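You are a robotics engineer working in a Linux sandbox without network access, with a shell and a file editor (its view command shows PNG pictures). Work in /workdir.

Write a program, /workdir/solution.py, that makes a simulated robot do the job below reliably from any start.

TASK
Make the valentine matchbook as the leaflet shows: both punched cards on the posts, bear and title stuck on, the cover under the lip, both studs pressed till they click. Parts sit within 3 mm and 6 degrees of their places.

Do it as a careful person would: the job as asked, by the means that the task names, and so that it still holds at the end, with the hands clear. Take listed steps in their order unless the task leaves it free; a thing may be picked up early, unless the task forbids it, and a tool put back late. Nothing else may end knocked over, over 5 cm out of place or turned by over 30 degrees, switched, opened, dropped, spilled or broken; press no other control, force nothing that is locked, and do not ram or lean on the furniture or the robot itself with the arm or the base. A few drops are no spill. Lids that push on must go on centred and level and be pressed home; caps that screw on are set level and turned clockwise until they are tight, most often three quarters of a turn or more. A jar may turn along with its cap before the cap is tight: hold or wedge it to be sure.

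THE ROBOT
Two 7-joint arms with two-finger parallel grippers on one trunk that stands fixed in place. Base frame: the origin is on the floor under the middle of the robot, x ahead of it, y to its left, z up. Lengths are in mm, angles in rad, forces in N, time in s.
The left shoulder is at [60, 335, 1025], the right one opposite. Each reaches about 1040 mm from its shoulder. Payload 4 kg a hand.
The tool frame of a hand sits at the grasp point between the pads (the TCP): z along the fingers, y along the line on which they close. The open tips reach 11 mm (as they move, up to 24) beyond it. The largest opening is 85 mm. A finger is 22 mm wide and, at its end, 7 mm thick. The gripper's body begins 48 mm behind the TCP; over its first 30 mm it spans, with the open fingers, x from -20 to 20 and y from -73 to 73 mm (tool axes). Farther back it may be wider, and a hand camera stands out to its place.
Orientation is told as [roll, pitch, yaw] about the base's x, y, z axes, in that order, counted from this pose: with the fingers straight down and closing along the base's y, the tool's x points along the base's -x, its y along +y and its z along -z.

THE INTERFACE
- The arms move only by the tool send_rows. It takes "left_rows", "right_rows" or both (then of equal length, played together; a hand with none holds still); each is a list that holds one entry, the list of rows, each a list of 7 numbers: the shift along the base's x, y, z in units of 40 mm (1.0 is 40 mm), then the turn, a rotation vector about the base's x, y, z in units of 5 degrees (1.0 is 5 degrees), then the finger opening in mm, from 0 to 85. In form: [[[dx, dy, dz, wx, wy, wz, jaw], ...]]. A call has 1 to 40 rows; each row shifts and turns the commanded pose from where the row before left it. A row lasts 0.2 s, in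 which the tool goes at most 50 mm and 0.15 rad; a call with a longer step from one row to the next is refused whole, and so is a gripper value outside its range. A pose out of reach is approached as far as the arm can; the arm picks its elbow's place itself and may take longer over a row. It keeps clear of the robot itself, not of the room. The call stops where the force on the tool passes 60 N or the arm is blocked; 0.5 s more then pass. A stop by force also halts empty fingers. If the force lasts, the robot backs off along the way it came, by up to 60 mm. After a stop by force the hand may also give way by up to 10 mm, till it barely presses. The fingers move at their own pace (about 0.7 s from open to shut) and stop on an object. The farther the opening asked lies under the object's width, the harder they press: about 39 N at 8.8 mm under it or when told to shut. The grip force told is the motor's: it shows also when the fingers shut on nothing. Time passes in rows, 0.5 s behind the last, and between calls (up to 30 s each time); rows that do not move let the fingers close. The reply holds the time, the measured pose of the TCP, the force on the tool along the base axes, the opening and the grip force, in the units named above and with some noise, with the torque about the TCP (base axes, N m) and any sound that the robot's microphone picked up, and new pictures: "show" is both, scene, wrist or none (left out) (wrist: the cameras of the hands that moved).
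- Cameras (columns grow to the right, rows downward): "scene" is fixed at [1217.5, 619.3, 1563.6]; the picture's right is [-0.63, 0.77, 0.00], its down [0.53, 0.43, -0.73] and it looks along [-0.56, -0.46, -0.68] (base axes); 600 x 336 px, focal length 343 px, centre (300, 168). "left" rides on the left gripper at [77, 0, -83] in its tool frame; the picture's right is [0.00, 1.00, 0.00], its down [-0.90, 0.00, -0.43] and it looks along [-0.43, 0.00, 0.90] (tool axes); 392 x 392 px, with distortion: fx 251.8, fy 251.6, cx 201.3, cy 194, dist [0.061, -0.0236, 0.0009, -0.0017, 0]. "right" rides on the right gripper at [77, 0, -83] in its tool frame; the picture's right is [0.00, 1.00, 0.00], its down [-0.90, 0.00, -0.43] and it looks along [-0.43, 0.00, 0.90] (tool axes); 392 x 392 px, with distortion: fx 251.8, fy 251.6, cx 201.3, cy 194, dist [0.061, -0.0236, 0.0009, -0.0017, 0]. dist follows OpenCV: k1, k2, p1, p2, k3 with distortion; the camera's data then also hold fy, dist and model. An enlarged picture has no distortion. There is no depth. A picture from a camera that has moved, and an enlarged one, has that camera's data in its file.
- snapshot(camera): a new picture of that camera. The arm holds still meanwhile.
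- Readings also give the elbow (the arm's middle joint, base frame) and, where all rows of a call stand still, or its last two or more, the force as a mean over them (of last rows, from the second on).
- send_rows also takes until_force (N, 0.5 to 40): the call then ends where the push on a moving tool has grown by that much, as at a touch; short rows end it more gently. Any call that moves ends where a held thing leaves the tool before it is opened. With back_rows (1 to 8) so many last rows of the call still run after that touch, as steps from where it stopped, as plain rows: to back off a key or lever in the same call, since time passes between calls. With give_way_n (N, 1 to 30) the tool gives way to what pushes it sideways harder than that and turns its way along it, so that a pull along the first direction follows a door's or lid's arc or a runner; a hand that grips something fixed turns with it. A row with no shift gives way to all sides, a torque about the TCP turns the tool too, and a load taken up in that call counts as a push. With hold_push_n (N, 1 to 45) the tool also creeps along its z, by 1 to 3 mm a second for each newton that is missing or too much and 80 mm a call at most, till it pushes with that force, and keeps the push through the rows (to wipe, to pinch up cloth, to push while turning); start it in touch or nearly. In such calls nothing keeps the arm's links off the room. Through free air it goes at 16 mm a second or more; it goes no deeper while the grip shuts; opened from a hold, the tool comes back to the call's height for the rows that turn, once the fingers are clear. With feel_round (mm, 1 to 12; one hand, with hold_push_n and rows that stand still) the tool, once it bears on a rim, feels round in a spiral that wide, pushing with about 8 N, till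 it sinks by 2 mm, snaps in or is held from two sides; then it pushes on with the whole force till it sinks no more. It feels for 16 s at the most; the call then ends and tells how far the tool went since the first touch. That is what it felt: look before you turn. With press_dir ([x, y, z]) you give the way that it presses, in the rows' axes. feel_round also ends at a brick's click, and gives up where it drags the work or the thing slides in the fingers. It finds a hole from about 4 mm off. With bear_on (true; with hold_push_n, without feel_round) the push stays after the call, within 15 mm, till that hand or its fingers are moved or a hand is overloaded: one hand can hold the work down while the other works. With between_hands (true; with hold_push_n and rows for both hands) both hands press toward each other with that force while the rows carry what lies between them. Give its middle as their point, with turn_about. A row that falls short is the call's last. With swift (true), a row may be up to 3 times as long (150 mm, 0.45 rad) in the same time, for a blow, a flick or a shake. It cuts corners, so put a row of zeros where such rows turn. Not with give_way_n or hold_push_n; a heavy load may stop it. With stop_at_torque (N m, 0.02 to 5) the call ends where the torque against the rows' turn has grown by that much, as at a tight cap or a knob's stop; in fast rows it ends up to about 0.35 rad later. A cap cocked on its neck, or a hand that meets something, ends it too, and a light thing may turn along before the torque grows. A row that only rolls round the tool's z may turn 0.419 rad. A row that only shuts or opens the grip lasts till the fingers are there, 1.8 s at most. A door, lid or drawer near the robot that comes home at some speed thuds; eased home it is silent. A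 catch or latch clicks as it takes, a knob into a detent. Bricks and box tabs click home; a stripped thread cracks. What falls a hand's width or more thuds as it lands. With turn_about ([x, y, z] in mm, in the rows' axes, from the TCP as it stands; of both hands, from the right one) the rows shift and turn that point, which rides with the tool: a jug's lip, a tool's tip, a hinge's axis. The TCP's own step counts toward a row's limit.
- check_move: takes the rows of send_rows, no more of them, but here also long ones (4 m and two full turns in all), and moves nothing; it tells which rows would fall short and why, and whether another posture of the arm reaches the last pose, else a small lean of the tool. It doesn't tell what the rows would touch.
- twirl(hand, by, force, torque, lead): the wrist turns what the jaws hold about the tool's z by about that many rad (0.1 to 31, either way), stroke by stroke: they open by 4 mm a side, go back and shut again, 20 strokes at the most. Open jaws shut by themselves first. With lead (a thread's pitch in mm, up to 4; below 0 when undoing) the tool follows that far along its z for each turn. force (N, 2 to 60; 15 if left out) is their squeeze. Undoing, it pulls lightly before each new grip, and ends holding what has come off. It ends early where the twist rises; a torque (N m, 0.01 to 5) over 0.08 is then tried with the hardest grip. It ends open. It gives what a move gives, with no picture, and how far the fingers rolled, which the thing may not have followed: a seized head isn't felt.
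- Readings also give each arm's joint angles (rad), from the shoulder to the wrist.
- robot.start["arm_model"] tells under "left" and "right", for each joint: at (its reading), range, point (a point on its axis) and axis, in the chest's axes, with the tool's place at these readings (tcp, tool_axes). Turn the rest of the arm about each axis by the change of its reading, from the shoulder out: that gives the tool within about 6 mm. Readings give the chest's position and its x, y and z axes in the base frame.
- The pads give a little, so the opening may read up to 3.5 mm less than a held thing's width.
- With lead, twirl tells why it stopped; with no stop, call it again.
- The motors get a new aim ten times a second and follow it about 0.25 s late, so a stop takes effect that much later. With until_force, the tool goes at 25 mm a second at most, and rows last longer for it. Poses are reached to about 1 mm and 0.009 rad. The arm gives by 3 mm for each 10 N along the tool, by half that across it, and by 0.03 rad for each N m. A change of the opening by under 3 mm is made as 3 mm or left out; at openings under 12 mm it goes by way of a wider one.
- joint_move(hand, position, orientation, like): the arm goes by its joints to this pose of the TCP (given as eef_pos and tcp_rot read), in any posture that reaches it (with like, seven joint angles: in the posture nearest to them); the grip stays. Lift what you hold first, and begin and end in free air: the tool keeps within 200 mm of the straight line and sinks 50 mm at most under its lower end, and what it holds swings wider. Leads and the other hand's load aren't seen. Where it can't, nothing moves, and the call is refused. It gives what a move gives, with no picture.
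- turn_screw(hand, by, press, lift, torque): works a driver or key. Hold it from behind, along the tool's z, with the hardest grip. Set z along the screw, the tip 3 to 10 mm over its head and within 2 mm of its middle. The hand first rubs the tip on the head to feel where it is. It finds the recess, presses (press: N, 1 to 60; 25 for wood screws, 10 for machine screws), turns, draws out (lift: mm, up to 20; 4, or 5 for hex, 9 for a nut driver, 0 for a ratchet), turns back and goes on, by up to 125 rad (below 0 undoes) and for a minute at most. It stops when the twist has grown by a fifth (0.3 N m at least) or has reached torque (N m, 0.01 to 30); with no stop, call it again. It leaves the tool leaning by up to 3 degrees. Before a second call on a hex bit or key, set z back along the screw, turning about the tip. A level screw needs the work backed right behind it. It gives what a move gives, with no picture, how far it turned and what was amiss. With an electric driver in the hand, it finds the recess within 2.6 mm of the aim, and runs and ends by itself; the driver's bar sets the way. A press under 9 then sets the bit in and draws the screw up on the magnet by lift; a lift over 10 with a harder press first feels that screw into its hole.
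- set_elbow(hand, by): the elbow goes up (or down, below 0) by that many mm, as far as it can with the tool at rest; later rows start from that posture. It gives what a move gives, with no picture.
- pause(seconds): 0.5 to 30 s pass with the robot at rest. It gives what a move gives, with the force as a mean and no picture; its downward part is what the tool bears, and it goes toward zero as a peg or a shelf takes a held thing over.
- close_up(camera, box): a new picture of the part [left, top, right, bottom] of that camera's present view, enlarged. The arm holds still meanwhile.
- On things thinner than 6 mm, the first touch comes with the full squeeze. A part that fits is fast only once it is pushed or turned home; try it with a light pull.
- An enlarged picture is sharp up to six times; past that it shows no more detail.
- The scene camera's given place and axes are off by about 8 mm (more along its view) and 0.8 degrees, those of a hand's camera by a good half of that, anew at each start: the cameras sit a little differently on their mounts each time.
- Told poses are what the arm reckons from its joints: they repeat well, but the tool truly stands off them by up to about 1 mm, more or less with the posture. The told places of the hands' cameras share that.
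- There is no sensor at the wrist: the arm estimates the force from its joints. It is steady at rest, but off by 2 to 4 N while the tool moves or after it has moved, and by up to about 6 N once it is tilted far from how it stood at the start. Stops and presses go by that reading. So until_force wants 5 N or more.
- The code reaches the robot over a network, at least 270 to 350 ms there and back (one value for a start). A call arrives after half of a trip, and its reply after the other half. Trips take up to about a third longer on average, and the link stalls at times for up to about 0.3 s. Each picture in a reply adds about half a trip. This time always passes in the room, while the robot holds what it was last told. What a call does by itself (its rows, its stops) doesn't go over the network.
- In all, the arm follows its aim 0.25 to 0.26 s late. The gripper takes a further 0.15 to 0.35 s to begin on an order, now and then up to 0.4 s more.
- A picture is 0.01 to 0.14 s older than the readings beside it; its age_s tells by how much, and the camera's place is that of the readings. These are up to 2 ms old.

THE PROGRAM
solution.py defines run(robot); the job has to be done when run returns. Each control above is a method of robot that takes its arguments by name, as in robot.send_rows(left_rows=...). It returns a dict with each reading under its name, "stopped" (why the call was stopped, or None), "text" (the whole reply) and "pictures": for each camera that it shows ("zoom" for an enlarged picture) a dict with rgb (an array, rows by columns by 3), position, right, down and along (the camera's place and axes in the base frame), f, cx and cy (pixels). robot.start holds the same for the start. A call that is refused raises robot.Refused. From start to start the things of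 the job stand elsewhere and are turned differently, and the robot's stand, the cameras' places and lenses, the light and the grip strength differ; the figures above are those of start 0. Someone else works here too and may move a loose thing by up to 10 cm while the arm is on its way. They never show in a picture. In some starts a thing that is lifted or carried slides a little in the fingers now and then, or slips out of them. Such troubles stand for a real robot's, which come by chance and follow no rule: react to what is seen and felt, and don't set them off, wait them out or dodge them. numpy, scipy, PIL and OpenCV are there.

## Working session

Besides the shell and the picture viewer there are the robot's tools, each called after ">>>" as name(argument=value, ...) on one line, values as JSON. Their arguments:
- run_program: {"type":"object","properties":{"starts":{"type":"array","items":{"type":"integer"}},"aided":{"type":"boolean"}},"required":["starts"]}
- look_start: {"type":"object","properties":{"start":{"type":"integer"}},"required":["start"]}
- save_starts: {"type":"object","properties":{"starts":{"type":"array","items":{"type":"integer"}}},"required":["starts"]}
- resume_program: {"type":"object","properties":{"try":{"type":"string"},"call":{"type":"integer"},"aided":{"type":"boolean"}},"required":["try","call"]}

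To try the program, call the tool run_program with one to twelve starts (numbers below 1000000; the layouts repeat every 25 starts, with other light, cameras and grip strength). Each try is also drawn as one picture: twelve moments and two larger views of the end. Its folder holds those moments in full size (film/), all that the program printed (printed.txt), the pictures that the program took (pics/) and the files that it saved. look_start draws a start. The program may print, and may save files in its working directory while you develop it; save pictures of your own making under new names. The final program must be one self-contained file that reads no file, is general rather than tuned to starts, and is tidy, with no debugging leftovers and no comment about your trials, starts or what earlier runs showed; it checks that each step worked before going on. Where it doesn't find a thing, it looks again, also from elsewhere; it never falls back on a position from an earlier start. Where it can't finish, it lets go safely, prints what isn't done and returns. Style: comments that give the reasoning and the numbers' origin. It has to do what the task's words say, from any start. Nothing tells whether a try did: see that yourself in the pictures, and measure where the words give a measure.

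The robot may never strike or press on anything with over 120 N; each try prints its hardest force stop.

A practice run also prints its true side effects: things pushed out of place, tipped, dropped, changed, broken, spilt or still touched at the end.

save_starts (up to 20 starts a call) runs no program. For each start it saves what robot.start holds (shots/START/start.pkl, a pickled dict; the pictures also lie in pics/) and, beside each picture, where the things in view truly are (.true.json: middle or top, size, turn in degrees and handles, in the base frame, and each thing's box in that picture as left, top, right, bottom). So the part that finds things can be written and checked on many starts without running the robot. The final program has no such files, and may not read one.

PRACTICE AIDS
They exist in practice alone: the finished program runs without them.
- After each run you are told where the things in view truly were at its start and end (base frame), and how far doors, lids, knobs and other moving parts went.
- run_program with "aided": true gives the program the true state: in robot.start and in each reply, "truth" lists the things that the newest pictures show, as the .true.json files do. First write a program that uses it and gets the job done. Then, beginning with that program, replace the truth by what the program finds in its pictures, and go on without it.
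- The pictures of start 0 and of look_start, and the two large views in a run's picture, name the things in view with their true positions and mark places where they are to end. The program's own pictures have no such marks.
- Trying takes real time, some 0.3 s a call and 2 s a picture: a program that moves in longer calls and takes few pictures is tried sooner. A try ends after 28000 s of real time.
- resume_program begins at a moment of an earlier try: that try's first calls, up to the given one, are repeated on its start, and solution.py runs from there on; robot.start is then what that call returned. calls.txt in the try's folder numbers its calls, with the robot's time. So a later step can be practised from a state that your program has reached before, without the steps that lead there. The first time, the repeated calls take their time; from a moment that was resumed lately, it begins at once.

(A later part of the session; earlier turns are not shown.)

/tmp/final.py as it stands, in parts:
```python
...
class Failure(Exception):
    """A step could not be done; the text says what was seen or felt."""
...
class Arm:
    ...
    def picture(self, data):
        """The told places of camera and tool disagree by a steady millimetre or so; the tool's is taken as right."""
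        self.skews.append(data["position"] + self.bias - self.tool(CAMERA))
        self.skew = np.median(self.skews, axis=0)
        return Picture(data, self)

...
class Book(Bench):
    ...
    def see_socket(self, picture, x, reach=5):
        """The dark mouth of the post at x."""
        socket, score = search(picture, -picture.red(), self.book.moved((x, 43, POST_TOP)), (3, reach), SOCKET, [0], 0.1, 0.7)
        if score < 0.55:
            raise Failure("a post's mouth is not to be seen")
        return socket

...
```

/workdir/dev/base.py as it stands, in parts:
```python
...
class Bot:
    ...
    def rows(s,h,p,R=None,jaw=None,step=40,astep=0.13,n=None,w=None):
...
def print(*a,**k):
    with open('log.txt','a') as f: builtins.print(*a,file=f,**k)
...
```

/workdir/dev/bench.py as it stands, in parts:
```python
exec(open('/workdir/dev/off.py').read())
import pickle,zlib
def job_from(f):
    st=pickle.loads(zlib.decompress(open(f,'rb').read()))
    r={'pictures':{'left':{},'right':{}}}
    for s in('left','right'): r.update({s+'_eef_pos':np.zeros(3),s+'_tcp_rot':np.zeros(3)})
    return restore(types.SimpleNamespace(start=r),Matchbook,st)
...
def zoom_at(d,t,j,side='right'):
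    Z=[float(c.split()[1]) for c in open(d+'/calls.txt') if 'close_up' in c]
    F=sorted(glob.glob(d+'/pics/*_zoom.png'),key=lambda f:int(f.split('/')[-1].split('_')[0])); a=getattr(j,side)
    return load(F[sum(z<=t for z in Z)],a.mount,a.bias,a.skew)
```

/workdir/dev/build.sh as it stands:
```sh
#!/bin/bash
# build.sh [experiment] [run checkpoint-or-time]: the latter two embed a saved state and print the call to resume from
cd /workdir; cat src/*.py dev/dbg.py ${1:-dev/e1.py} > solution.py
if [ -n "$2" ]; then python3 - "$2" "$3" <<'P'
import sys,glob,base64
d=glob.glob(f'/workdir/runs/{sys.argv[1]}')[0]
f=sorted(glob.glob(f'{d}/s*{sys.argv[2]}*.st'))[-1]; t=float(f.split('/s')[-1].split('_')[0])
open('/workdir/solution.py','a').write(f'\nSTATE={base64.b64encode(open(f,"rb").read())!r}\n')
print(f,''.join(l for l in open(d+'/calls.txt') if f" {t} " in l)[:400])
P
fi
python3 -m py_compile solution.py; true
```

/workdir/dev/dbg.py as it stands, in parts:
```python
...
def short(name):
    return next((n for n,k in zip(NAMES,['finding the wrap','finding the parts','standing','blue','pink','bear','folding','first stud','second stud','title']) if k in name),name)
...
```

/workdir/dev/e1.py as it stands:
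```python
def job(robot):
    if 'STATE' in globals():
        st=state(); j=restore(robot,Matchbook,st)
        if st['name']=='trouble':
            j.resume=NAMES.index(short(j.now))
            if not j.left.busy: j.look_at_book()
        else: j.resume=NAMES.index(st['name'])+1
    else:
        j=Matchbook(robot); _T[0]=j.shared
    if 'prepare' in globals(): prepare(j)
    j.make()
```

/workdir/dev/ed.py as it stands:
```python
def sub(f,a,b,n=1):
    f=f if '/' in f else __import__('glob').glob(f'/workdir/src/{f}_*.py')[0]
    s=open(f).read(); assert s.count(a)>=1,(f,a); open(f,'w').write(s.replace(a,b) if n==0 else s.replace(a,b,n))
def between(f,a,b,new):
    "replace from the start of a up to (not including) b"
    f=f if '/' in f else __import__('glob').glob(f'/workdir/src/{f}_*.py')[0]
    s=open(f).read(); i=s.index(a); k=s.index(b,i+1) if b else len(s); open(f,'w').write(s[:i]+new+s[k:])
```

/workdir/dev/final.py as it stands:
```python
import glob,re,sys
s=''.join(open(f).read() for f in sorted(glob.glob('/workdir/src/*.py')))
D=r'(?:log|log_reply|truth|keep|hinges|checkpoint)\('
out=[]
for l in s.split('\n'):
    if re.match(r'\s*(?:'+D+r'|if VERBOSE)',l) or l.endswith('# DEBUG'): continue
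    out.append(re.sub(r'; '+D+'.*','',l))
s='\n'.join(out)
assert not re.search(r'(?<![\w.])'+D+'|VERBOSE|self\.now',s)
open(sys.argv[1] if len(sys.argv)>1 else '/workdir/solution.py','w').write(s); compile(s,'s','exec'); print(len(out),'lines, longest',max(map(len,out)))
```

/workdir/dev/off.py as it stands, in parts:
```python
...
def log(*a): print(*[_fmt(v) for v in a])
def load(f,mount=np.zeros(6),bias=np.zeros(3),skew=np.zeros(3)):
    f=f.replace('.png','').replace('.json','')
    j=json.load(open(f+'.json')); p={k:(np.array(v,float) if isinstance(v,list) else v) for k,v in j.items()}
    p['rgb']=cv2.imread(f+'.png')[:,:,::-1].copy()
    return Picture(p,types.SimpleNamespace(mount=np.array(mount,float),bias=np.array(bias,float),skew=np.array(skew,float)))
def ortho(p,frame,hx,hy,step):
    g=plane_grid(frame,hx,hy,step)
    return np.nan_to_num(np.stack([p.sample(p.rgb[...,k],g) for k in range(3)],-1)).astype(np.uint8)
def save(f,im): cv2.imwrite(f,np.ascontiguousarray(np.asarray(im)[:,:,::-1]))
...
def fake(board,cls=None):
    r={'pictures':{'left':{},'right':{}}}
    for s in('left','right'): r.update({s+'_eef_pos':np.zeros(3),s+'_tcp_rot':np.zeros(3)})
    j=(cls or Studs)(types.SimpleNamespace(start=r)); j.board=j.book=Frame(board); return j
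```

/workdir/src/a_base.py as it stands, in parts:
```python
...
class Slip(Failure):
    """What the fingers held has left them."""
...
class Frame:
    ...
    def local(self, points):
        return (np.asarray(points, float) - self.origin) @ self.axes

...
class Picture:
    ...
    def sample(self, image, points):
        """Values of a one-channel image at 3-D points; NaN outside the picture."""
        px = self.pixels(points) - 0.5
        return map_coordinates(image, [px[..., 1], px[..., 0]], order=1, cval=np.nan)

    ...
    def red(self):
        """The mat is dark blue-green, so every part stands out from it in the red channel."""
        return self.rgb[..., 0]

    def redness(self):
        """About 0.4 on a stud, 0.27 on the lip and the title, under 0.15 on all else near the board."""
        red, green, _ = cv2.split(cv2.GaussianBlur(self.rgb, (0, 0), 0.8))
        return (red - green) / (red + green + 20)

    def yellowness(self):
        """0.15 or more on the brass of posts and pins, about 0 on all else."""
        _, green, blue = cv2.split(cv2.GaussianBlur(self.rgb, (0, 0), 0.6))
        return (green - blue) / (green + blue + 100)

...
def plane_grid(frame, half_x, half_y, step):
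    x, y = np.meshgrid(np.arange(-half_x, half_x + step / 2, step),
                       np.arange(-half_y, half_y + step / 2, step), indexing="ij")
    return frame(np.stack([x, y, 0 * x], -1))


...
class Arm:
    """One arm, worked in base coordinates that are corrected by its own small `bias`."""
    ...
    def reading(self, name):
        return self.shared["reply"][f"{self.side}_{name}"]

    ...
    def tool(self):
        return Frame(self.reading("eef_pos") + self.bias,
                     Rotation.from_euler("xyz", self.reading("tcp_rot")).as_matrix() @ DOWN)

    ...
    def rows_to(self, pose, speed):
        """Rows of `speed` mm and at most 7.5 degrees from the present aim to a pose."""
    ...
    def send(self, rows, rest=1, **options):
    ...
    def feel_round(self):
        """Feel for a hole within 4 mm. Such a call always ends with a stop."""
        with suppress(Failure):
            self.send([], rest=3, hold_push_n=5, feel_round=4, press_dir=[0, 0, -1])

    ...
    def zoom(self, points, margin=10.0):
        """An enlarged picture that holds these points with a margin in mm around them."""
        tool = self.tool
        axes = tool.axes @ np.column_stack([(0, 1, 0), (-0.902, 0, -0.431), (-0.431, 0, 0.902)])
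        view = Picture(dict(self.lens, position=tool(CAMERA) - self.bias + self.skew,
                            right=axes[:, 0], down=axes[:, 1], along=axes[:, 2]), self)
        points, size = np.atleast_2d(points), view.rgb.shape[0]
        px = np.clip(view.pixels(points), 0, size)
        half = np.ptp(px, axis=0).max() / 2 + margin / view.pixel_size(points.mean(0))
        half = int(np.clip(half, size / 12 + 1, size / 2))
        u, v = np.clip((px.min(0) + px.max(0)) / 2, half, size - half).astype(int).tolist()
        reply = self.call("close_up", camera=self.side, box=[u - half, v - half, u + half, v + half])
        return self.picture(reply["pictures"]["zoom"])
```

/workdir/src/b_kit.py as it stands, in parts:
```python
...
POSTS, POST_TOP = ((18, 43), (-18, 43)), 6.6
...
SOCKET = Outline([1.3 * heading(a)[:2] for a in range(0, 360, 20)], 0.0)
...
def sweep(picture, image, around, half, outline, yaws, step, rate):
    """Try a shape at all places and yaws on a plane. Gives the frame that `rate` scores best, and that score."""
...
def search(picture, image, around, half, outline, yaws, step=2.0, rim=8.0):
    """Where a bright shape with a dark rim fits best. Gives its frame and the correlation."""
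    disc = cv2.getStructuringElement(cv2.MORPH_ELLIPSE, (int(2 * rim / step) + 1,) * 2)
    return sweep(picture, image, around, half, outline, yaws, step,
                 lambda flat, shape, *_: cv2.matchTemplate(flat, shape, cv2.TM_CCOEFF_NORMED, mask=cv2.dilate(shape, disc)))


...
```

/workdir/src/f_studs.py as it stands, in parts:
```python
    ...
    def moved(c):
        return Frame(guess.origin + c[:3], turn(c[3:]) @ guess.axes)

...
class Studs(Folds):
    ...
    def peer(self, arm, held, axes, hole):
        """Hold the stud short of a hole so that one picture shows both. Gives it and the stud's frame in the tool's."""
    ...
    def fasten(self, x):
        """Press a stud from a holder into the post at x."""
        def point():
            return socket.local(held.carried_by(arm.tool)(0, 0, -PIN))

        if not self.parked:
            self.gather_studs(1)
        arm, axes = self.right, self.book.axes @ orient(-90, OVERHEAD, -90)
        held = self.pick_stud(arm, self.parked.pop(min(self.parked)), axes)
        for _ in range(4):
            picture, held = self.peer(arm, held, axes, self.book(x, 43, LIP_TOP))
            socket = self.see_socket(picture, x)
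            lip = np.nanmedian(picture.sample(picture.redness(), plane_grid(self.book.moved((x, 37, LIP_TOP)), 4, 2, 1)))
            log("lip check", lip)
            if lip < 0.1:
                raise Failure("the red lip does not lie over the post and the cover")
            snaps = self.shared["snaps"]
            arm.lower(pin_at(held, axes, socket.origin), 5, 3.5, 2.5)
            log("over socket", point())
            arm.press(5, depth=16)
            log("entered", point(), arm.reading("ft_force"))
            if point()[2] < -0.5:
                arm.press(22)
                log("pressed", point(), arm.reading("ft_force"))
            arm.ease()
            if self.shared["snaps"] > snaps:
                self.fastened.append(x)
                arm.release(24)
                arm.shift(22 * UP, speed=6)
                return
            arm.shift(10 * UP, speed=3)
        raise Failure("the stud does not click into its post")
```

View /workdir/runs/048_start36/film.png

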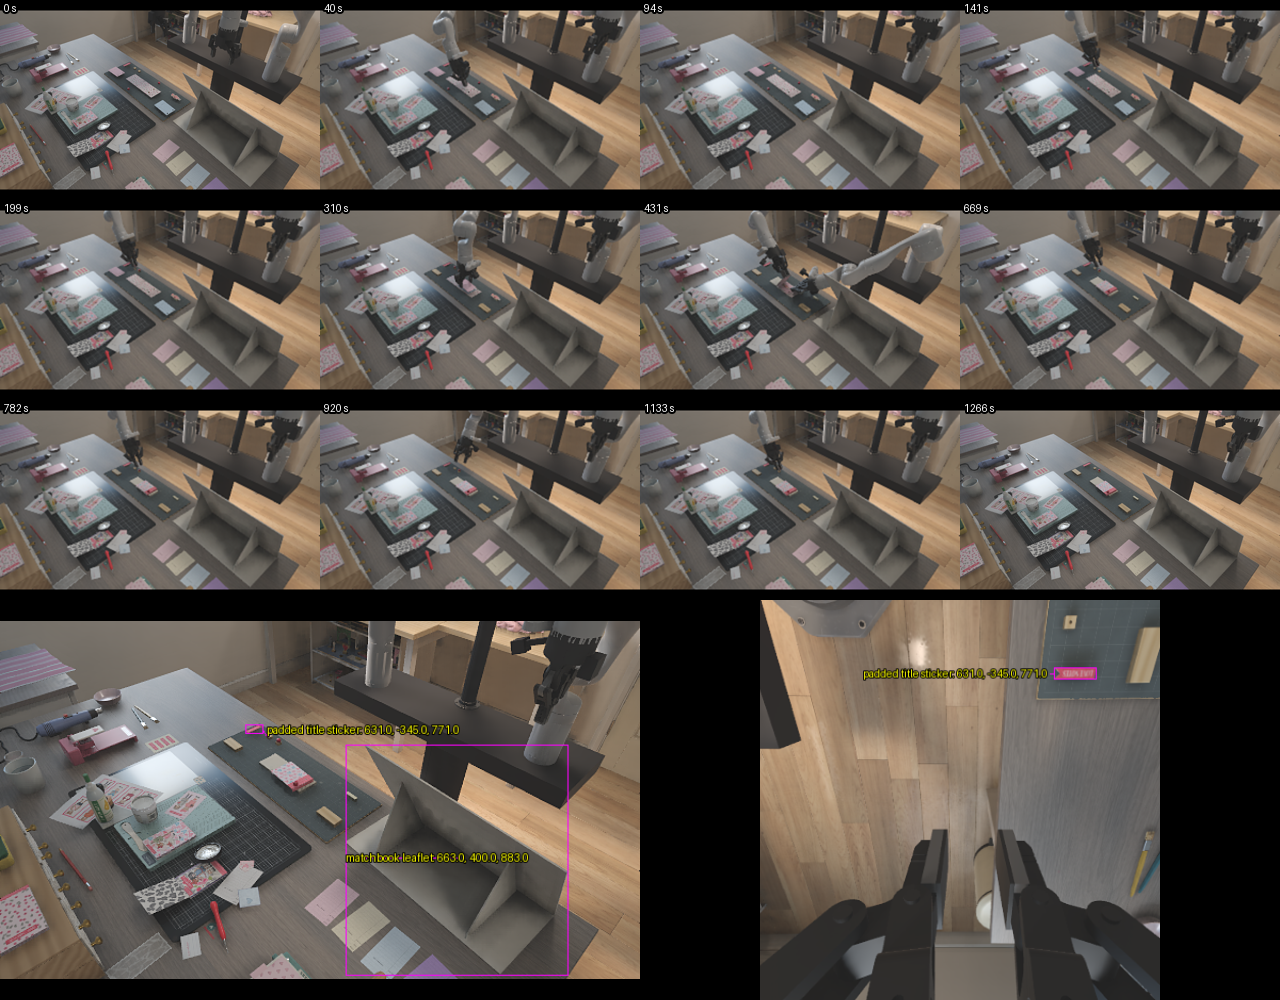

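```bash
cd /workdir; cat dev/mont.py; cat > /tmp/t.py <<'P'
exec(open('/workdir/dev/off.py').read())
d='/workdir/runs/048_start36'
Z=[(int(c.split()[0]),float(c.split()[1])) for c in open(d+'/calls.txt') if 'close_up' in c]
F=sorted(glob.glob(d+'/pics/*_zoom.png'),key=lambda f:int(f.split('/')[-1].split('_')[0]))
ims=[]
for (n,t),f in zip(Z,F):
    if 560<t<770:
        im=cv2.resize(cv2.imread(f),(320,320)); cv2.putText(im,f'{n} {t}',(5,18),0,.6,(0,255,255),2); ims.append(im)
while len(ims)%4: ims.append(0*ims[0])
cv2.imwrite('/tmp/m.png',np.vstack([np.hstack(ims[i:i+4]) for i in range(0,len(ims),4)]))
P
python3 /tmp/t.py
```

```text
import sys
from PIL import Image, ImageDraw
out=sys.argv[1]; cols=int(sys.argv[2]); sc=float(sys.argv[3]); fs=sys.argv[4:]
ims=[Image.open(f).convert('RGB') for f in fs]
w=int(max(i.width for i in ims)*sc); h=int(max(i.height for i in ims)*sc)
rows=(len(ims)+cols-1)//cols
M=Image.new('RGB',(w*cols,h*rows))
for k,(i,f) in enumerate(zip(ims,fs)):
    i=i.resize((int(i.width*sc),int(i.height*sc)),Image.LANCZOS)
    ImageDraw.Draw(i).text((3,3),f.split('/')[-1],fill=(255,255,0))
    M.paste(i,((k%cols)*w,(k//cols)*h))
M.save(out)
```

View /tmp/m.png

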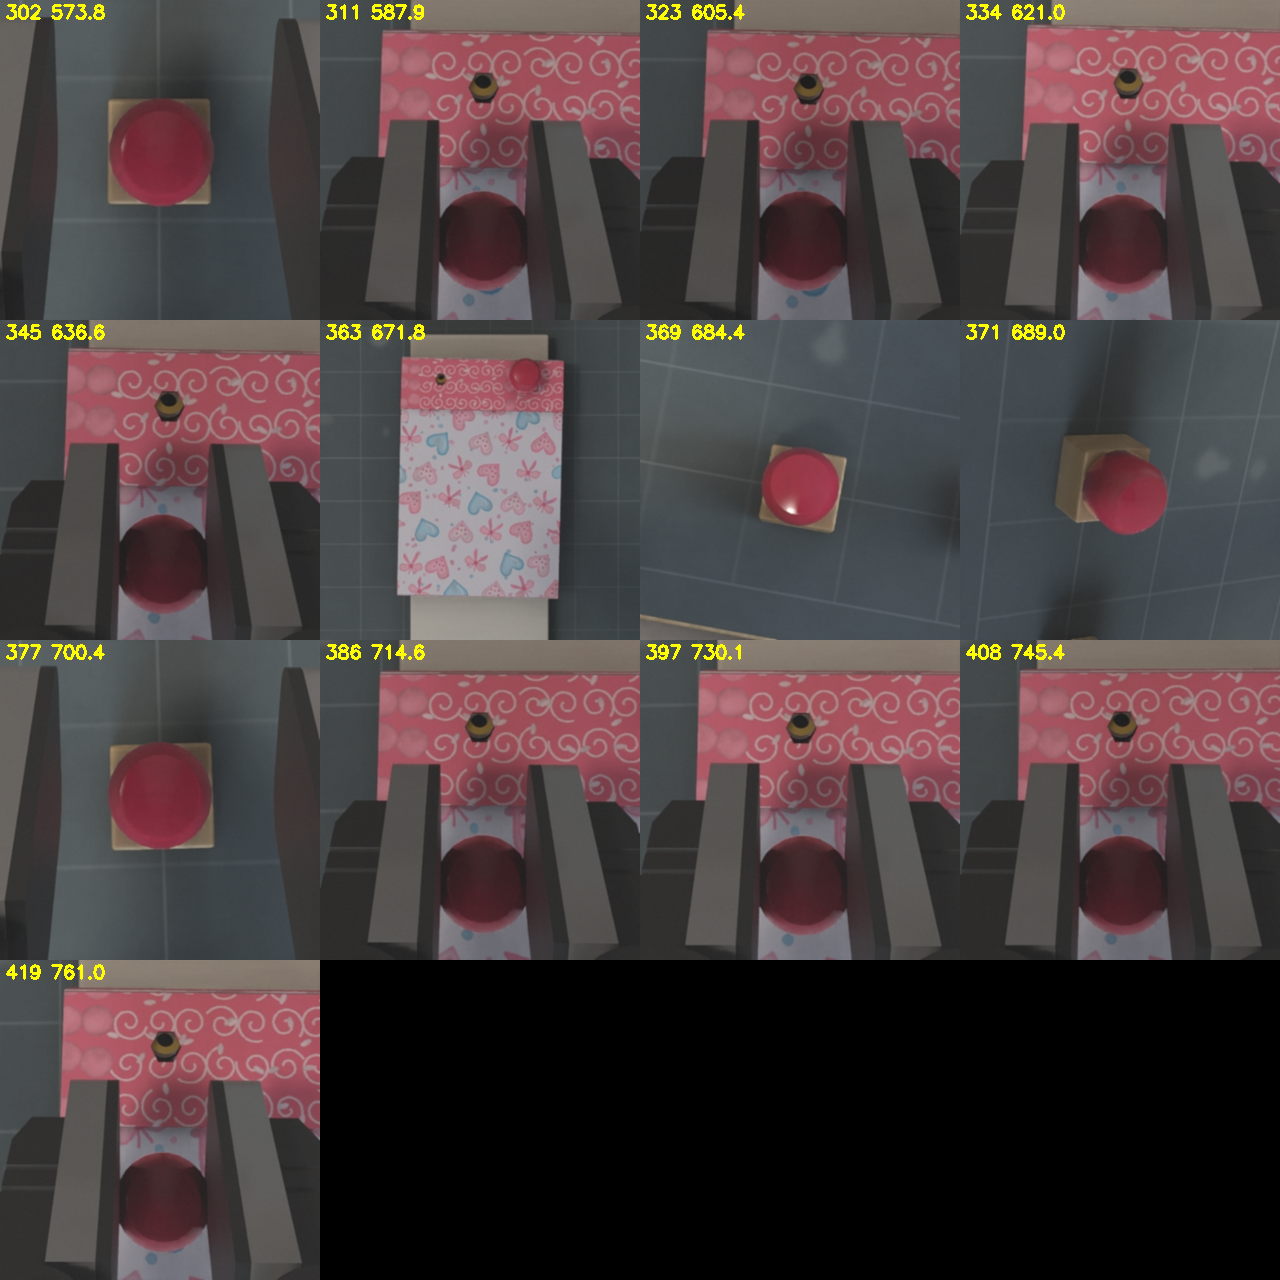

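```bash
cd /workdir; cat > /tmp/t.py <<'P'
exec(open('/workdir/dev/bench.py').read())
d='/workdir/runs/048_start36'
j=job_from(sorted(glob.glob('/workdir/runs/047_start36/s*stud2.st'))[0])
Z=[(int(c.split()[0]),float(c.split()[1])) for c in open(d+'/calls.txt') if 'close_up' in c]
F=sorted(glob.glob(d+'/pics/*_zoom.png'),key=lambda f:int(f.split('/')[-1].split('_')[0]))
a=j.right; ims=[]
for (n,t),f in zip(Z,F):
    if n in (311,323,386) or 530<t<560:
        p=load(f,a.mount,a.bias,a.skew); x=-18 if t>560 else 18
        s1,c1=search(p,-p.yellowness(),j.book.moved((x,43,POST_TOP)),(9,9),SOCKET,[0],.1,.7)
        s2,c2=search(p,-p.red(),s1,(2,2),SOCKET,[0],.1,.7)
        print(n,t,j.book.local(s1.origin).round(2),c1,j.book.local(s2.origin).round(2),c2)
        im=np.ascontiguousarray(ortho(p,s1,6,6,.04)); cv2.circle(im,(150,150),int(1.3/.04),(0,255,0),1); ims.append(im)
save('/tmp/m.png',np.hstack(ims))
P
python3 /tmp/t.py; grep -h -E "socket|entered|pressed|held stud" runs/047_start36/log.txt | tail -14 | cut -c1-120
```

```text
282 538.1 [17.8 41.9  6.6] 0.8316370248794556 [17.8 41.7  6.6] 0.8640941977500916
311 587.9 [-18.6  44.4   6.6] 0.6199824213981628 [-18.   42.4   6.6] 0.2065107375383377
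323 605.4 [-18.4  44.4   6.6] 0.6176368594169617 [-18.1  42.4   6.6] 0.319164514541626
386 714.6 [-17.1  44.9   6.6] 0.6393377184867859 [-16.7  42.9   6.6] 0.2597552239894867
382.6 socket [-17.8, 43.0, 6.6] 0.85
415.6 socket [17.7, 42.7, 6.6] 0.77
415.6 socket [-17.8, 42.6, 6.6] 0.89
480.2 pressed [0.51, 16.75, -0.42] [-3.1, 2.1, 7.1]
645.3 held stud [0.22, 0.3, -0.0] 0.50
645.3 socket [17.8, 41.5, 6.6] 0.87
650.2 over socket [-0.32, 0.03, 2.51]
657.3 entered [0.34, 0.49, -2.57] [-2.9, -2.2, 6.5]
664.4 pressed [0.93, 0.75, -3.64] [-3.0, -2.5, 15.5]
694.3 held stud [0.29, 0.16, -0.0] 0.56
694.3 socket [-19.9, 41.5, 6.6] 0.85
699.2 over socket [-0.42, -0.23, 2.86]
708.1 entered [-0.05, -0.03, -2.6] [-4.0, -1.9, 6.3]
713.5 pressed [0.59, 0.46, -3.98] [-3.9, -1.8, 13.1]
```

View /tmp/m.png

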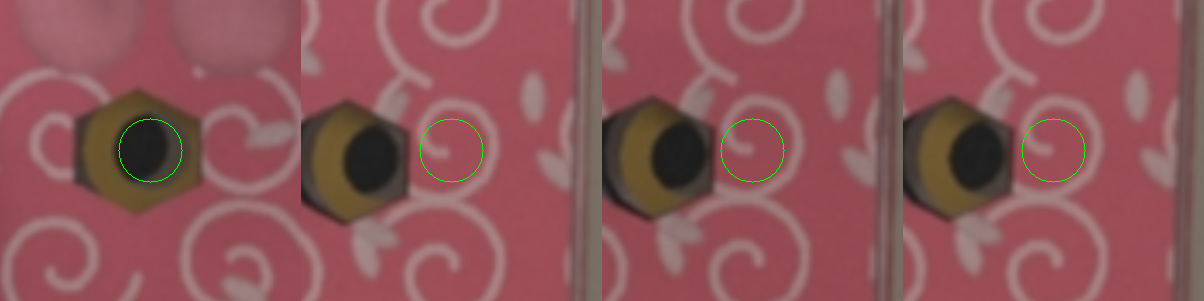

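```bash
cd /workdir; cat > dev/t_socket.py <<'P'
exec(open('/workdir/dev/bench.py').read())
def sockets():
    for d in sorted(glob.glob('/workdir/runs/047_*')):
        j=job_from(sorted(glob.glob(d+'/s*setup.st'))[0]); L=open(d+'/log.txt').read().split('\n'); n=0
        sts=sorted(glob.glob(d+'/s*.st'))
        for i,l in enumerate(L):
            m=re.match(r'([\d.]+) socket (\[.*?\])',l)
            if not m or n>7: continue
            t=float(m.group(1)); n+=1
            prev=[q for q in L[:i] if re.match(r'[\d.]+ (gripped|plan) (left|right)',q)][-1]
            closed=any('CHECKPOINT folded' in q for q in L[:i]); side='right' if closed else prev.split()[2]
            jj=job_from([f for f in sts if float(f.split('/s')[-1].split('_')[0])<=t][-1])
            yield d[-7:],t,zoom_at(d,t,j,side),jj.book.moved(eval(m.group(2)))
    d='/workdir/runs/048_start36'; j=job_from(sorted(glob.glob('/workdir/runs/047_start36/s*stud2.st'))[0])
    for t in (587.9,605.4,714.6,761.0): yield '48',t,zoom_at(d,t,j),j.book.moved((-18,41.5,POST_TOP))
def contrast(flat,shape,*_):
    ring=cv2.dilate(shape,cv2.getStructuringElement(cv2.MORPH_ELLIPSE,(15,15)))-shape
    return cv2.matchTemplate(flat,ring/ring.sum()-shape/shape.sum(),cv2.TM_CCORR)
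ims=[]
for d,t,p,g in sockets():
    r,gr,b=cv2.split(cv2.GaussianBlur(p.rgb,(0,0),.6))
    c=np.minimum((r-b)/(r+b+100),0.2); y=np.maximum(p.yellowness(),0)
    A=sweep(p,c,g,(7,7),SOCKET,[0],.1,contrast); B=sweep(p,y+c,g,(7,7),SOCKET,[0],.1,contrast)
    print(d[-2:],t,*[f'{g.local(f.origin)[:2].round(1)} {s:.2f}' for f,s in (A,B)],end=' | ' if len(ims)%2==0 else '\n')
    im=np.ascontiguousarray(ortho(p,A[0],4,4,.0625)); cv2.circle(im,(64,64),int(1.3/.0625),(0,255,0),1); ims.append(im)
while len(ims)%10: ims.append(0*ims[0])
save('/tmp/m.png',np.vstack([np.hstack(ims[i:i+10]) for i in range(0,len(ims),10)]))
P
python3 dev/t_socket.py
```

```text
26 229.2 [ 0.2 -0.6] 0.06 [ 0.2 -0.6] 0.11 | 26 229.2 [-0.  -0.5] 0.09 [-0.  -0.5] 0.18
26 270.5 [-0.4 -0.2] 0.08 [-0.4 -0.2] 0.15 | 26 270.5 [-0.4 -0.1] 0.07 [-0.4 -0.1] 0.16
26 508.4 [0. 0.] 0.15 [0. 0.] 0.26 | 26 560.0 [0. 0.] 0.13 [ 0.  -0.1] 0.22
27 273.7 [2.6 3.3] 0.04 [0.3 0.1] 0.06 | 27 273.7 [4.8 1.1] 0.04 [ 0.5 -0.1] 0.10
27 317.6 [-0.8 -0.1] 0.10 [-0.8 -0.1] 0.17 | 27 317.6 [-0.8  0. ] 0.06 [-0.8  0. ] 0.14
27 554.9 [-0.1  0.3] 0.17 [-0.1  0.3] 0.29 | 27 598.4 [-0.1  0.3] 0.16 [-0.1  0.3] 0.28
27 645.8 [0.2 0.2] 0.16 [0.2 0.2] 0.28 | 27 691.0 [6.2 1.2] 0.16 [6.2 1.2] 0.28
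29 226.6 [-2.6  1.1] 0.09 [-2.6  1.1] 0.17 | 29 226.6 [-2.6  0.8] 0.07 [-2.6  0.9] 0.17
29 259.3 [ 0.3 -0.2] 0.08 [ 0.3 -0.2] 0.14 | 29 259.3 [ 0.2 -0. ] 0.07 [ 0.2 -0. ] 0.15
29 509.1 [0.  0.1] 0.15 [0.  0.1] 0.27 | 29 561.1 [0.  0.1] 0.13 [0. 0.] 0.21
33 334.8 [-2.8 -2.1] 0.04 [0.3 0. ] 0.08 | 33 334.8 [0.3 0.1] 0.06 [ 0.2 -0. ] 0.16
33 377.3 [3.4 1.3] 0.04 [-0.1  0. ] 0.07 | 33 377.3 [-0.1 -0.1] 0.06 [-0.1 -0.1] 0.16
33 614.2 [-0.   0.1] 0.14 [-0.   0.1] 0.28 | 33 666.3 [-0.1  0.1] 0.14 [-0.1  0.1] 0.25
34 228.1 [ 0.9 -1.4] 0.04 [ 0.9 -1.5] 0.07 | 34 228.1 [ 4.1 -3.2] 0.04 [ 0.9 -1.3] 0.08
34 268.8 [-0.1 -0.2] 0.08 [-0.1 -0.2] 0.15 | 34 268.8 [-0.4 -0.1] 0.10 [-0.4 -0.1] 0.20
34 496.7 [-0.2 -0.1] 0.14 [-0.2 -0. ] 0.24 | 34 546.2 [-0.1 -0.1] 0.13 [-0.1 -0.2] 0.23
35 229.3 [-0.8 -0.1] 0.10 [-0.8 -0.2] 0.18 | 35 229.3 [ 2.1 -2.7] 0.05 [-0.8 -0.2] 0.10
35 269.8 [-0.4 -0.3] 0.08 [-0.4 -0.3] 0.15 | 35 269.8 [-0.4  0.1] 0.06 [-0.4  0.1] 0.16
35 498.3 [-0.1  0. ] 0.15 [-0.1  0. ] 0.29 | 35 548.8 [-0.1  0. ] 0.15 [-0.1  0. ] 0.26
36 382.6 [-0.4  0.7] 0.07 [-0.4  0.7] 0.14 | 36 382.6 [-0.5  0.8] 0.09 [-0.5  0.8] 0.19
36 415.6 [ 0.2 -0. ] 0.06 [ 0.2 -0. ] 0.12 | 36 415.6 [0.1 0. ] 0.08 [0.1 0. ] 0.18
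36 645.3 [0.  0.3] 0.15 [0.1 0.3] 0.26 | 36 694.3 [0.  0.3] 0.14 [-0.   0.2] 0.24
43 305.2 [ 0.8 -0.9] 0.04 [ 0.9 -1. ] 0.09 | 43 305.2 [ 0.1 -0.4] 0.05 [-0.  -0.4] 0.15
43 346.2 [ 0.6 -1. ] 0.04 [ 0.7 -1.1] 0.08 | 43 346.2 [-0.9  3.6] 0.04 [-0.  -0.2] 0.11
43 362.1 [2.4 1.6] 0.04 [2.1 1.8] 0.06 | 43 362.1 [-1.7  3.8] 0.04 [-0.8 -0.1] 0.09
43 378.2 [2.6 1.8] 0.04 [2.5 1.9] 0.06 | 43 378.2 [-2.3  3.7] 0.04 [-0.7  0.1] 0.10
48 587.9 [-0.1  0.1] 0.12 [-0.1  0.1] 0.18 | 48 605.4 [0.5 0.3] 0.12 [0.5 0.3] 0.18
48 714.6 [1.6 0.5] 0.12 [1.6 0.5] 0.18 | 48 761.0 [2.  0.6] 0.04 [2.1 0.7] 0.06
```

View /tmp/m.png

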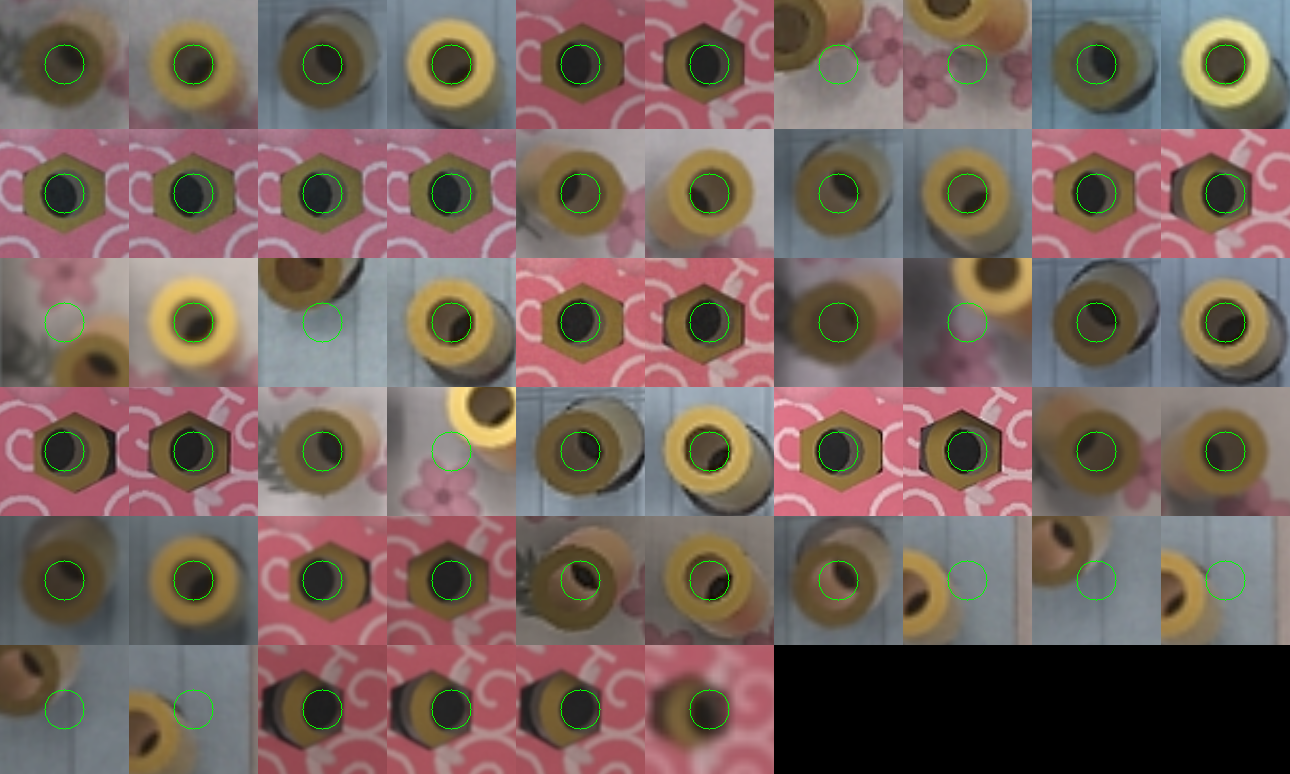

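```bash
cd /workdir; cat > /tmp/t.py <<'P'
s=open('/workdir/dev/t_socket.py').read(); exec(s[:s.index('ims=[]')])
o=[]
for d,t,p,g in sockets():
    y=p.yellowness(); r,gr,b=cv2.split(cv2.GaussianBlur(p.rgb,(0,0),.6))
    closed=np.nanmedian(p.sample(p.redness(),plane_grid(g.moved((0,-5,0)),3,1,1)))>.12 and t>480
    A=search(p,-y,g,(7,7),SOCKET,[0],.1,.7)
    B=sweep(p,np.minimum((r-b)/(r+b+100),0.2) if closed else np.clip(y,0,.15),g,(7,7),SOCKET,[0],.1,contrast)
    o.append(f"{'C' if closed else 'o'}{d[-2:]} {np.linalg.norm(A[0].origin-B[0].origin):.1f} {A[1]:.2f} {B[1]:.2f}")
for i in range(0,len(o),6): print(' | '.join(o[i:i+6]))
P
python3 /tmp/t.py
```

```text
o26 0.1 0.86 0.05 | o26 0.0 0.88 0.07 | o26 0.0 0.88 0.07 | o26 0.0 0.87 0.06 | C26 0.0 0.89 0.15 | C26 0.0 0.83 0.13
o27 0.1 0.87 0.03 | o27 0.0 0.89 0.05 | o27 0.1 0.87 0.08 | o27 0.0 0.82 0.05 | C27 0.1 0.89 0.17 | C27 0.0 0.89 0.16
C27 0.0 0.88 0.16 | C27 0.0 0.89 0.16 | o29 0.0 0.88 0.08 | o29 0.0 0.90 0.07 | o29 0.1 0.86 0.06 | o29 0.0 0.89 0.06
C29 0.0 0.89 0.15 | C29 0.2 0.59 0.13 | o33 0.0 0.84 0.05 | o33 0.0 0.85 0.05 | o33 0.0 0.86 0.05 | o33 0.1 0.88 0.06
C33 0.1 0.89 0.14 | C33 0.0 0.84 0.14 | o34 0.1 0.88 0.03 | o34 0.1 0.80 0.04 | o34 0.0 0.87 0.07 | o34 0.0 0.89 0.09
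C34 0.1 0.86 0.14 | C34 0.0 0.85 0.13 | o35 0.0 0.87 0.08 | o35 0.0 0.81 0.04 | o35 0.0 0.86 0.07 | o35 0.0 0.89 0.06
C35 0.1 0.88 0.15 | C35 0.0 0.82 0.15 | o36 0.0 0.87 0.06 | o36 0.0 0.89 0.08 | o36 0.1 0.89 0.05 | o36 0.0 0.88 0.07
C36 0.1 0.88 0.15 | C36 0.0 0.86 0.14 | o43 0.1 0.80 0.04 | o43 0.0 0.89 0.07 | o43 0.1 0.79 0.04 | o43 0.0 0.88 0.06
o43 0.1 0.79 0.03 | o43 0.0 0.89 0.05 | o43 0.0 0.79 0.03 | o43 0.0 0.89 0.05 | C48 2.8 0.62 0.12 | C48 2.9 0.61 0.12
C48 2.9 0.62 0.12 | C48 3.0 0.66 0.04
```

```bash
cd /workdir; cat > /tmp/e.py <<'P'
import sys; sys.path.insert(0,'/workdir/dev')
from ed import *
between('d','    def see_socket(','''            raise Failure("a post's''','''    def see_socket(self, picture, x):
        """The mouth of the post at x: a grey spot in a ring of brass, which the red lip may partly cover."""
        def contrast(flat, mouth, *_):
            ring = widened(mouth, 7) - mouth
            return cv2.matchTemplate(flat, ring / ring.sum() - mouth / mouth.sum(), cv2.TM_CCORR)

        image = np.clip(picture.yellowness() + self.closed * picture.redness(), 0, 0.2)
        socket, score = sweep(picture, image, self.book.moved((x, 43, POST_TOP)), (7, 7), SOCKET, [0], 0.1, contrast)
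        log("socket", self.book.local(socket.origin), score)
        if score < (0.07 if self.closed else 0.02):     # about half of what a mouth gives
''')
between('b','def search(','class Part','''def widened(mask, pixels):
    return cv2.dilate(mask, cv2.getStructuringElement(cv2.MORPH_ELLIPSE, (int(2 * pixels) + 1,) * 2))


def search(picture, image, around, half, outline, yaws, step=2.0, rim=8.0):
    """Where a bright shape with a dark rim fits best. Gives its frame and the correlation."""
    def rate(flat, shape, *_):
        return cv2.matchTemplate(flat, shape, cv2.TM_CCOEFF_NORMED, mask=widened(shape, rim / step))

    return sweep(picture, image, around, half, outline, yaws, step, rate)


''')
P
python3 /tmp/e.py; sed -i "s/'|VERBOSE|self/r'|VERBOSE|self/" dev/final.py; cat > /tmp/t.py <<'P'
s=open('/workdir/dev/t_socket.py').read(); exec(s[:s.index('ims=[]')])
o=[]; log=lambda *a:S.append(a[-1]); S=[]
j=fake(np.zeros(3))
for d,t,p,g in sockets():
    j.closed=bool(np.nanmedian(p.sample(p.redness(),plane_grid(g.moved((0,-5,0)),3,1,1)))>.12 and t>480)
    A=search(p,-p.yellowness(),g,(7,7),SOCKET,[0],.1,.7); j.book=g.moved((0,-43,-POST_TOP))
    try: B=j.see_socket(p,0)
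    except Failure: B=g
    k=S[-1]; j.book=g.moved((11*(1 if j.book.local(p.eye.origin)[0]>0 else -1),-43,-POST_TOP))
    try: j.see_socket(p,0)
    except Failure: pass
    o.append(f"{'C' if j.closed else 'o'}{d[-2:]} {np.linalg.norm(A[0].origin-B.origin):.1f} {k:.2f} ({S[-1]:.2f})")
for i in range(0,len(o),6): print(' | '.join(o[i:i+6]))
P
python3 /tmp/t.py
```

```text
o26 0.1 0.05 (0.01) | o26 0.1 0.09 (0.02) | o26 0.0 0.07 (0.02) | o26 0.0 0.09 (0.02) | C26 0.0 0.15 (0.06) | C26 0.0 0.14 (0.07)
o27 0.1 0.03 (0.02) | o27 0.0 0.06 (0.03) | o27 0.1 0.08 (0.02) | o27 0.1 0.07 (0.01) | C27 0.1 0.15 (0.08) | C27 0.0 0.15 (0.08)
C27 0.0 0.15 (0.08) | C27 0.0 0.15 (0.15) | o29 0.0 0.09 (0.03) | o29 0.0 0.09 (0.00) | o29 0.1 0.06 (0.01) | o29 0.0 0.08 (0.02)
C29 0.0 0.14 (0.06) | C29 0.2 0.14 (0.07) | o33 0.0 0.06 (0.01) | o33 0.0 0.09 (0.03) | o33 0.0 0.05 (0.02) | o33 0.1 0.10 (0.02)
C33 0.1 0.14 (0.03) | C33 0.0 0.13 (0.04) | o34 0.1 0.03 (0.00) | o34 0.0 0.06 (0.03) | o34 0.0 0.07 (0.02) | o34 0.1 0.10 (0.01)
C34 0.1 0.14 (0.07) | C34 0.1 0.14 (0.07) | o35 0.0 0.08 (0.02) | o35 0.1 0.06 (0.01) | o35 0.0 0.07 (0.02) | o35 0.1 0.09 (0.01)
C35 0.1 0.15 (0.04) | C35 0.1 0.15 (0.06) | o36 0.0 0.06 (0.02) | o36 0.0 0.10 (0.01) | o36 0.1 0.05 (0.01) | o36 0.0 0.10 (0.03)
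C36 0.1 0.15 (0.07) | C36 0.0 0.14 (0.07) | o43 0.1 0.04 (0.01) | o43 0.0 0.09 (0.02) | o43 0.1 0.04 (0.01) | o43 0.1 0.08 (0.02)
o43 0.1 0.03 (0.01) | o43 0.0 0.07 (0.01) | o43 0.0 0.03 (0.01) | o43 0.0 0.07 (0.01) | C48 2.8 0.12 (0.04) | C48 2.9 0.13 (0.04)
C48 2.9 0.13 (0.05) | C48 4.0 0.04 (0.05)
```

```bash
cd /workdir; python3 - <<'P'
import sys; sys.path.insert(0,'/workdir/dev')
from ed import *
sub('d','picture.redness(), 0, 0.2)','picture.redness(), 0, 0.15)')
P
python3 /tmp/t.py | tr '|' '\n' | sed 's/^ //' | tr -d '()' | awk '/^C/{print $3,$4}' | tr '\n' '|'
```

```text
0.11 0.03|0.11 0.04|0.12 0.07|0.12 0.07|0.12 0.07|0.12 0.12|0.10 0.03|0.10 0.04|0.10 0.02|0.09 0.03|0.10 0.06|0.10 0.05|0.11 0.02|0.11 0.04|0.11 0.06|0.11 0.06|0.09 0.03|0.09 0.03|0.09 0.03|0.01 0.02|
```

```bash
cd /workdir; python3 - <<'P'
import sys; sys.path.insert(0,'/workdir/dev')
from ed import *
sub('d','picture.redness(), 0, 0.15)','picture.redness(), 0, 0.2)')
sub('d','(0.07 if self.closed else 0.02):     # about half of what a mouth gives','(0.09 if self.closed else 0.02):     # a mouth gives 0.12 or more in the lip, 0.03 or more in the open')
sub('f','''            log("entered", point(), arm.reading("ft_force"))
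''','''            log("entered", point(), arm.reading("ft_force"))
            if again and point()[2] > -0.5:
                arm.feel_round()
                log("felt round", point(), arm.reading("ft_force"))
''')
sub('f','''        for _ in range(4):
            picture, held = self.peer(arm, held, axes, self.book''','''        for again in range(3):
            picture, held = self.peer(arm, held, axes, self.book''')
P
cat > dev/drop.py <<'P'
import random
DROPS={}; J=[None]
_go=Arm.go
def _g(arm,*poses,speed=35.0,jaw=None):
    name=short(getattr(J[0],'now','')) if J[0] else None
    if arm.source is not None and DROPS.get(name) and speed==35:
        f=DROPS[name].pop(0); arm.aim=arm.tool; rows=[r for p in poses for r in arm.rows_to(p,20)]
        d=np.cumsum([np.hypot(r[0],r[1]) for r in rows]); n=int(np.searchsorted(d,d[-1]*f))+1
        arm.jaw=min(85,arm.reading('grip_width')+12); rows=rows[:n]; rows[-1][6]=arm.jaw
        try: arm.send(rows,rest=3)
        except Slip: pass
        arm.source=None; arm.aim=arm.tool
        raise Slip(f'forced drop {name} {f:.2f}')
    _go(arm,*poses,speed=speed,jaw=jaw)
Arm.go=_g
P
cat > /tmp/p.py <<'P'
def prepare(j):
    J[0]=j; rnd=random.Random(int(abs(j.right.tool.origin[0])*100)); u=rnd.uniform
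    DROPS.update({'parked':[u(.3,1)],'stud1':[u(.1,1)],'stud2':[u(.4,1)],'title':[u(0,1),u(.3,1)]})
    DROPS[rnd.choice(['blue','pink','pink','bear','bear'])]=[u(.2,1)]
P
cat dev/drop.py /tmp/p.py dev/e1.py > dev/e4.py; dev/build.sh dev/e4.py
```

```text
(no output)
```

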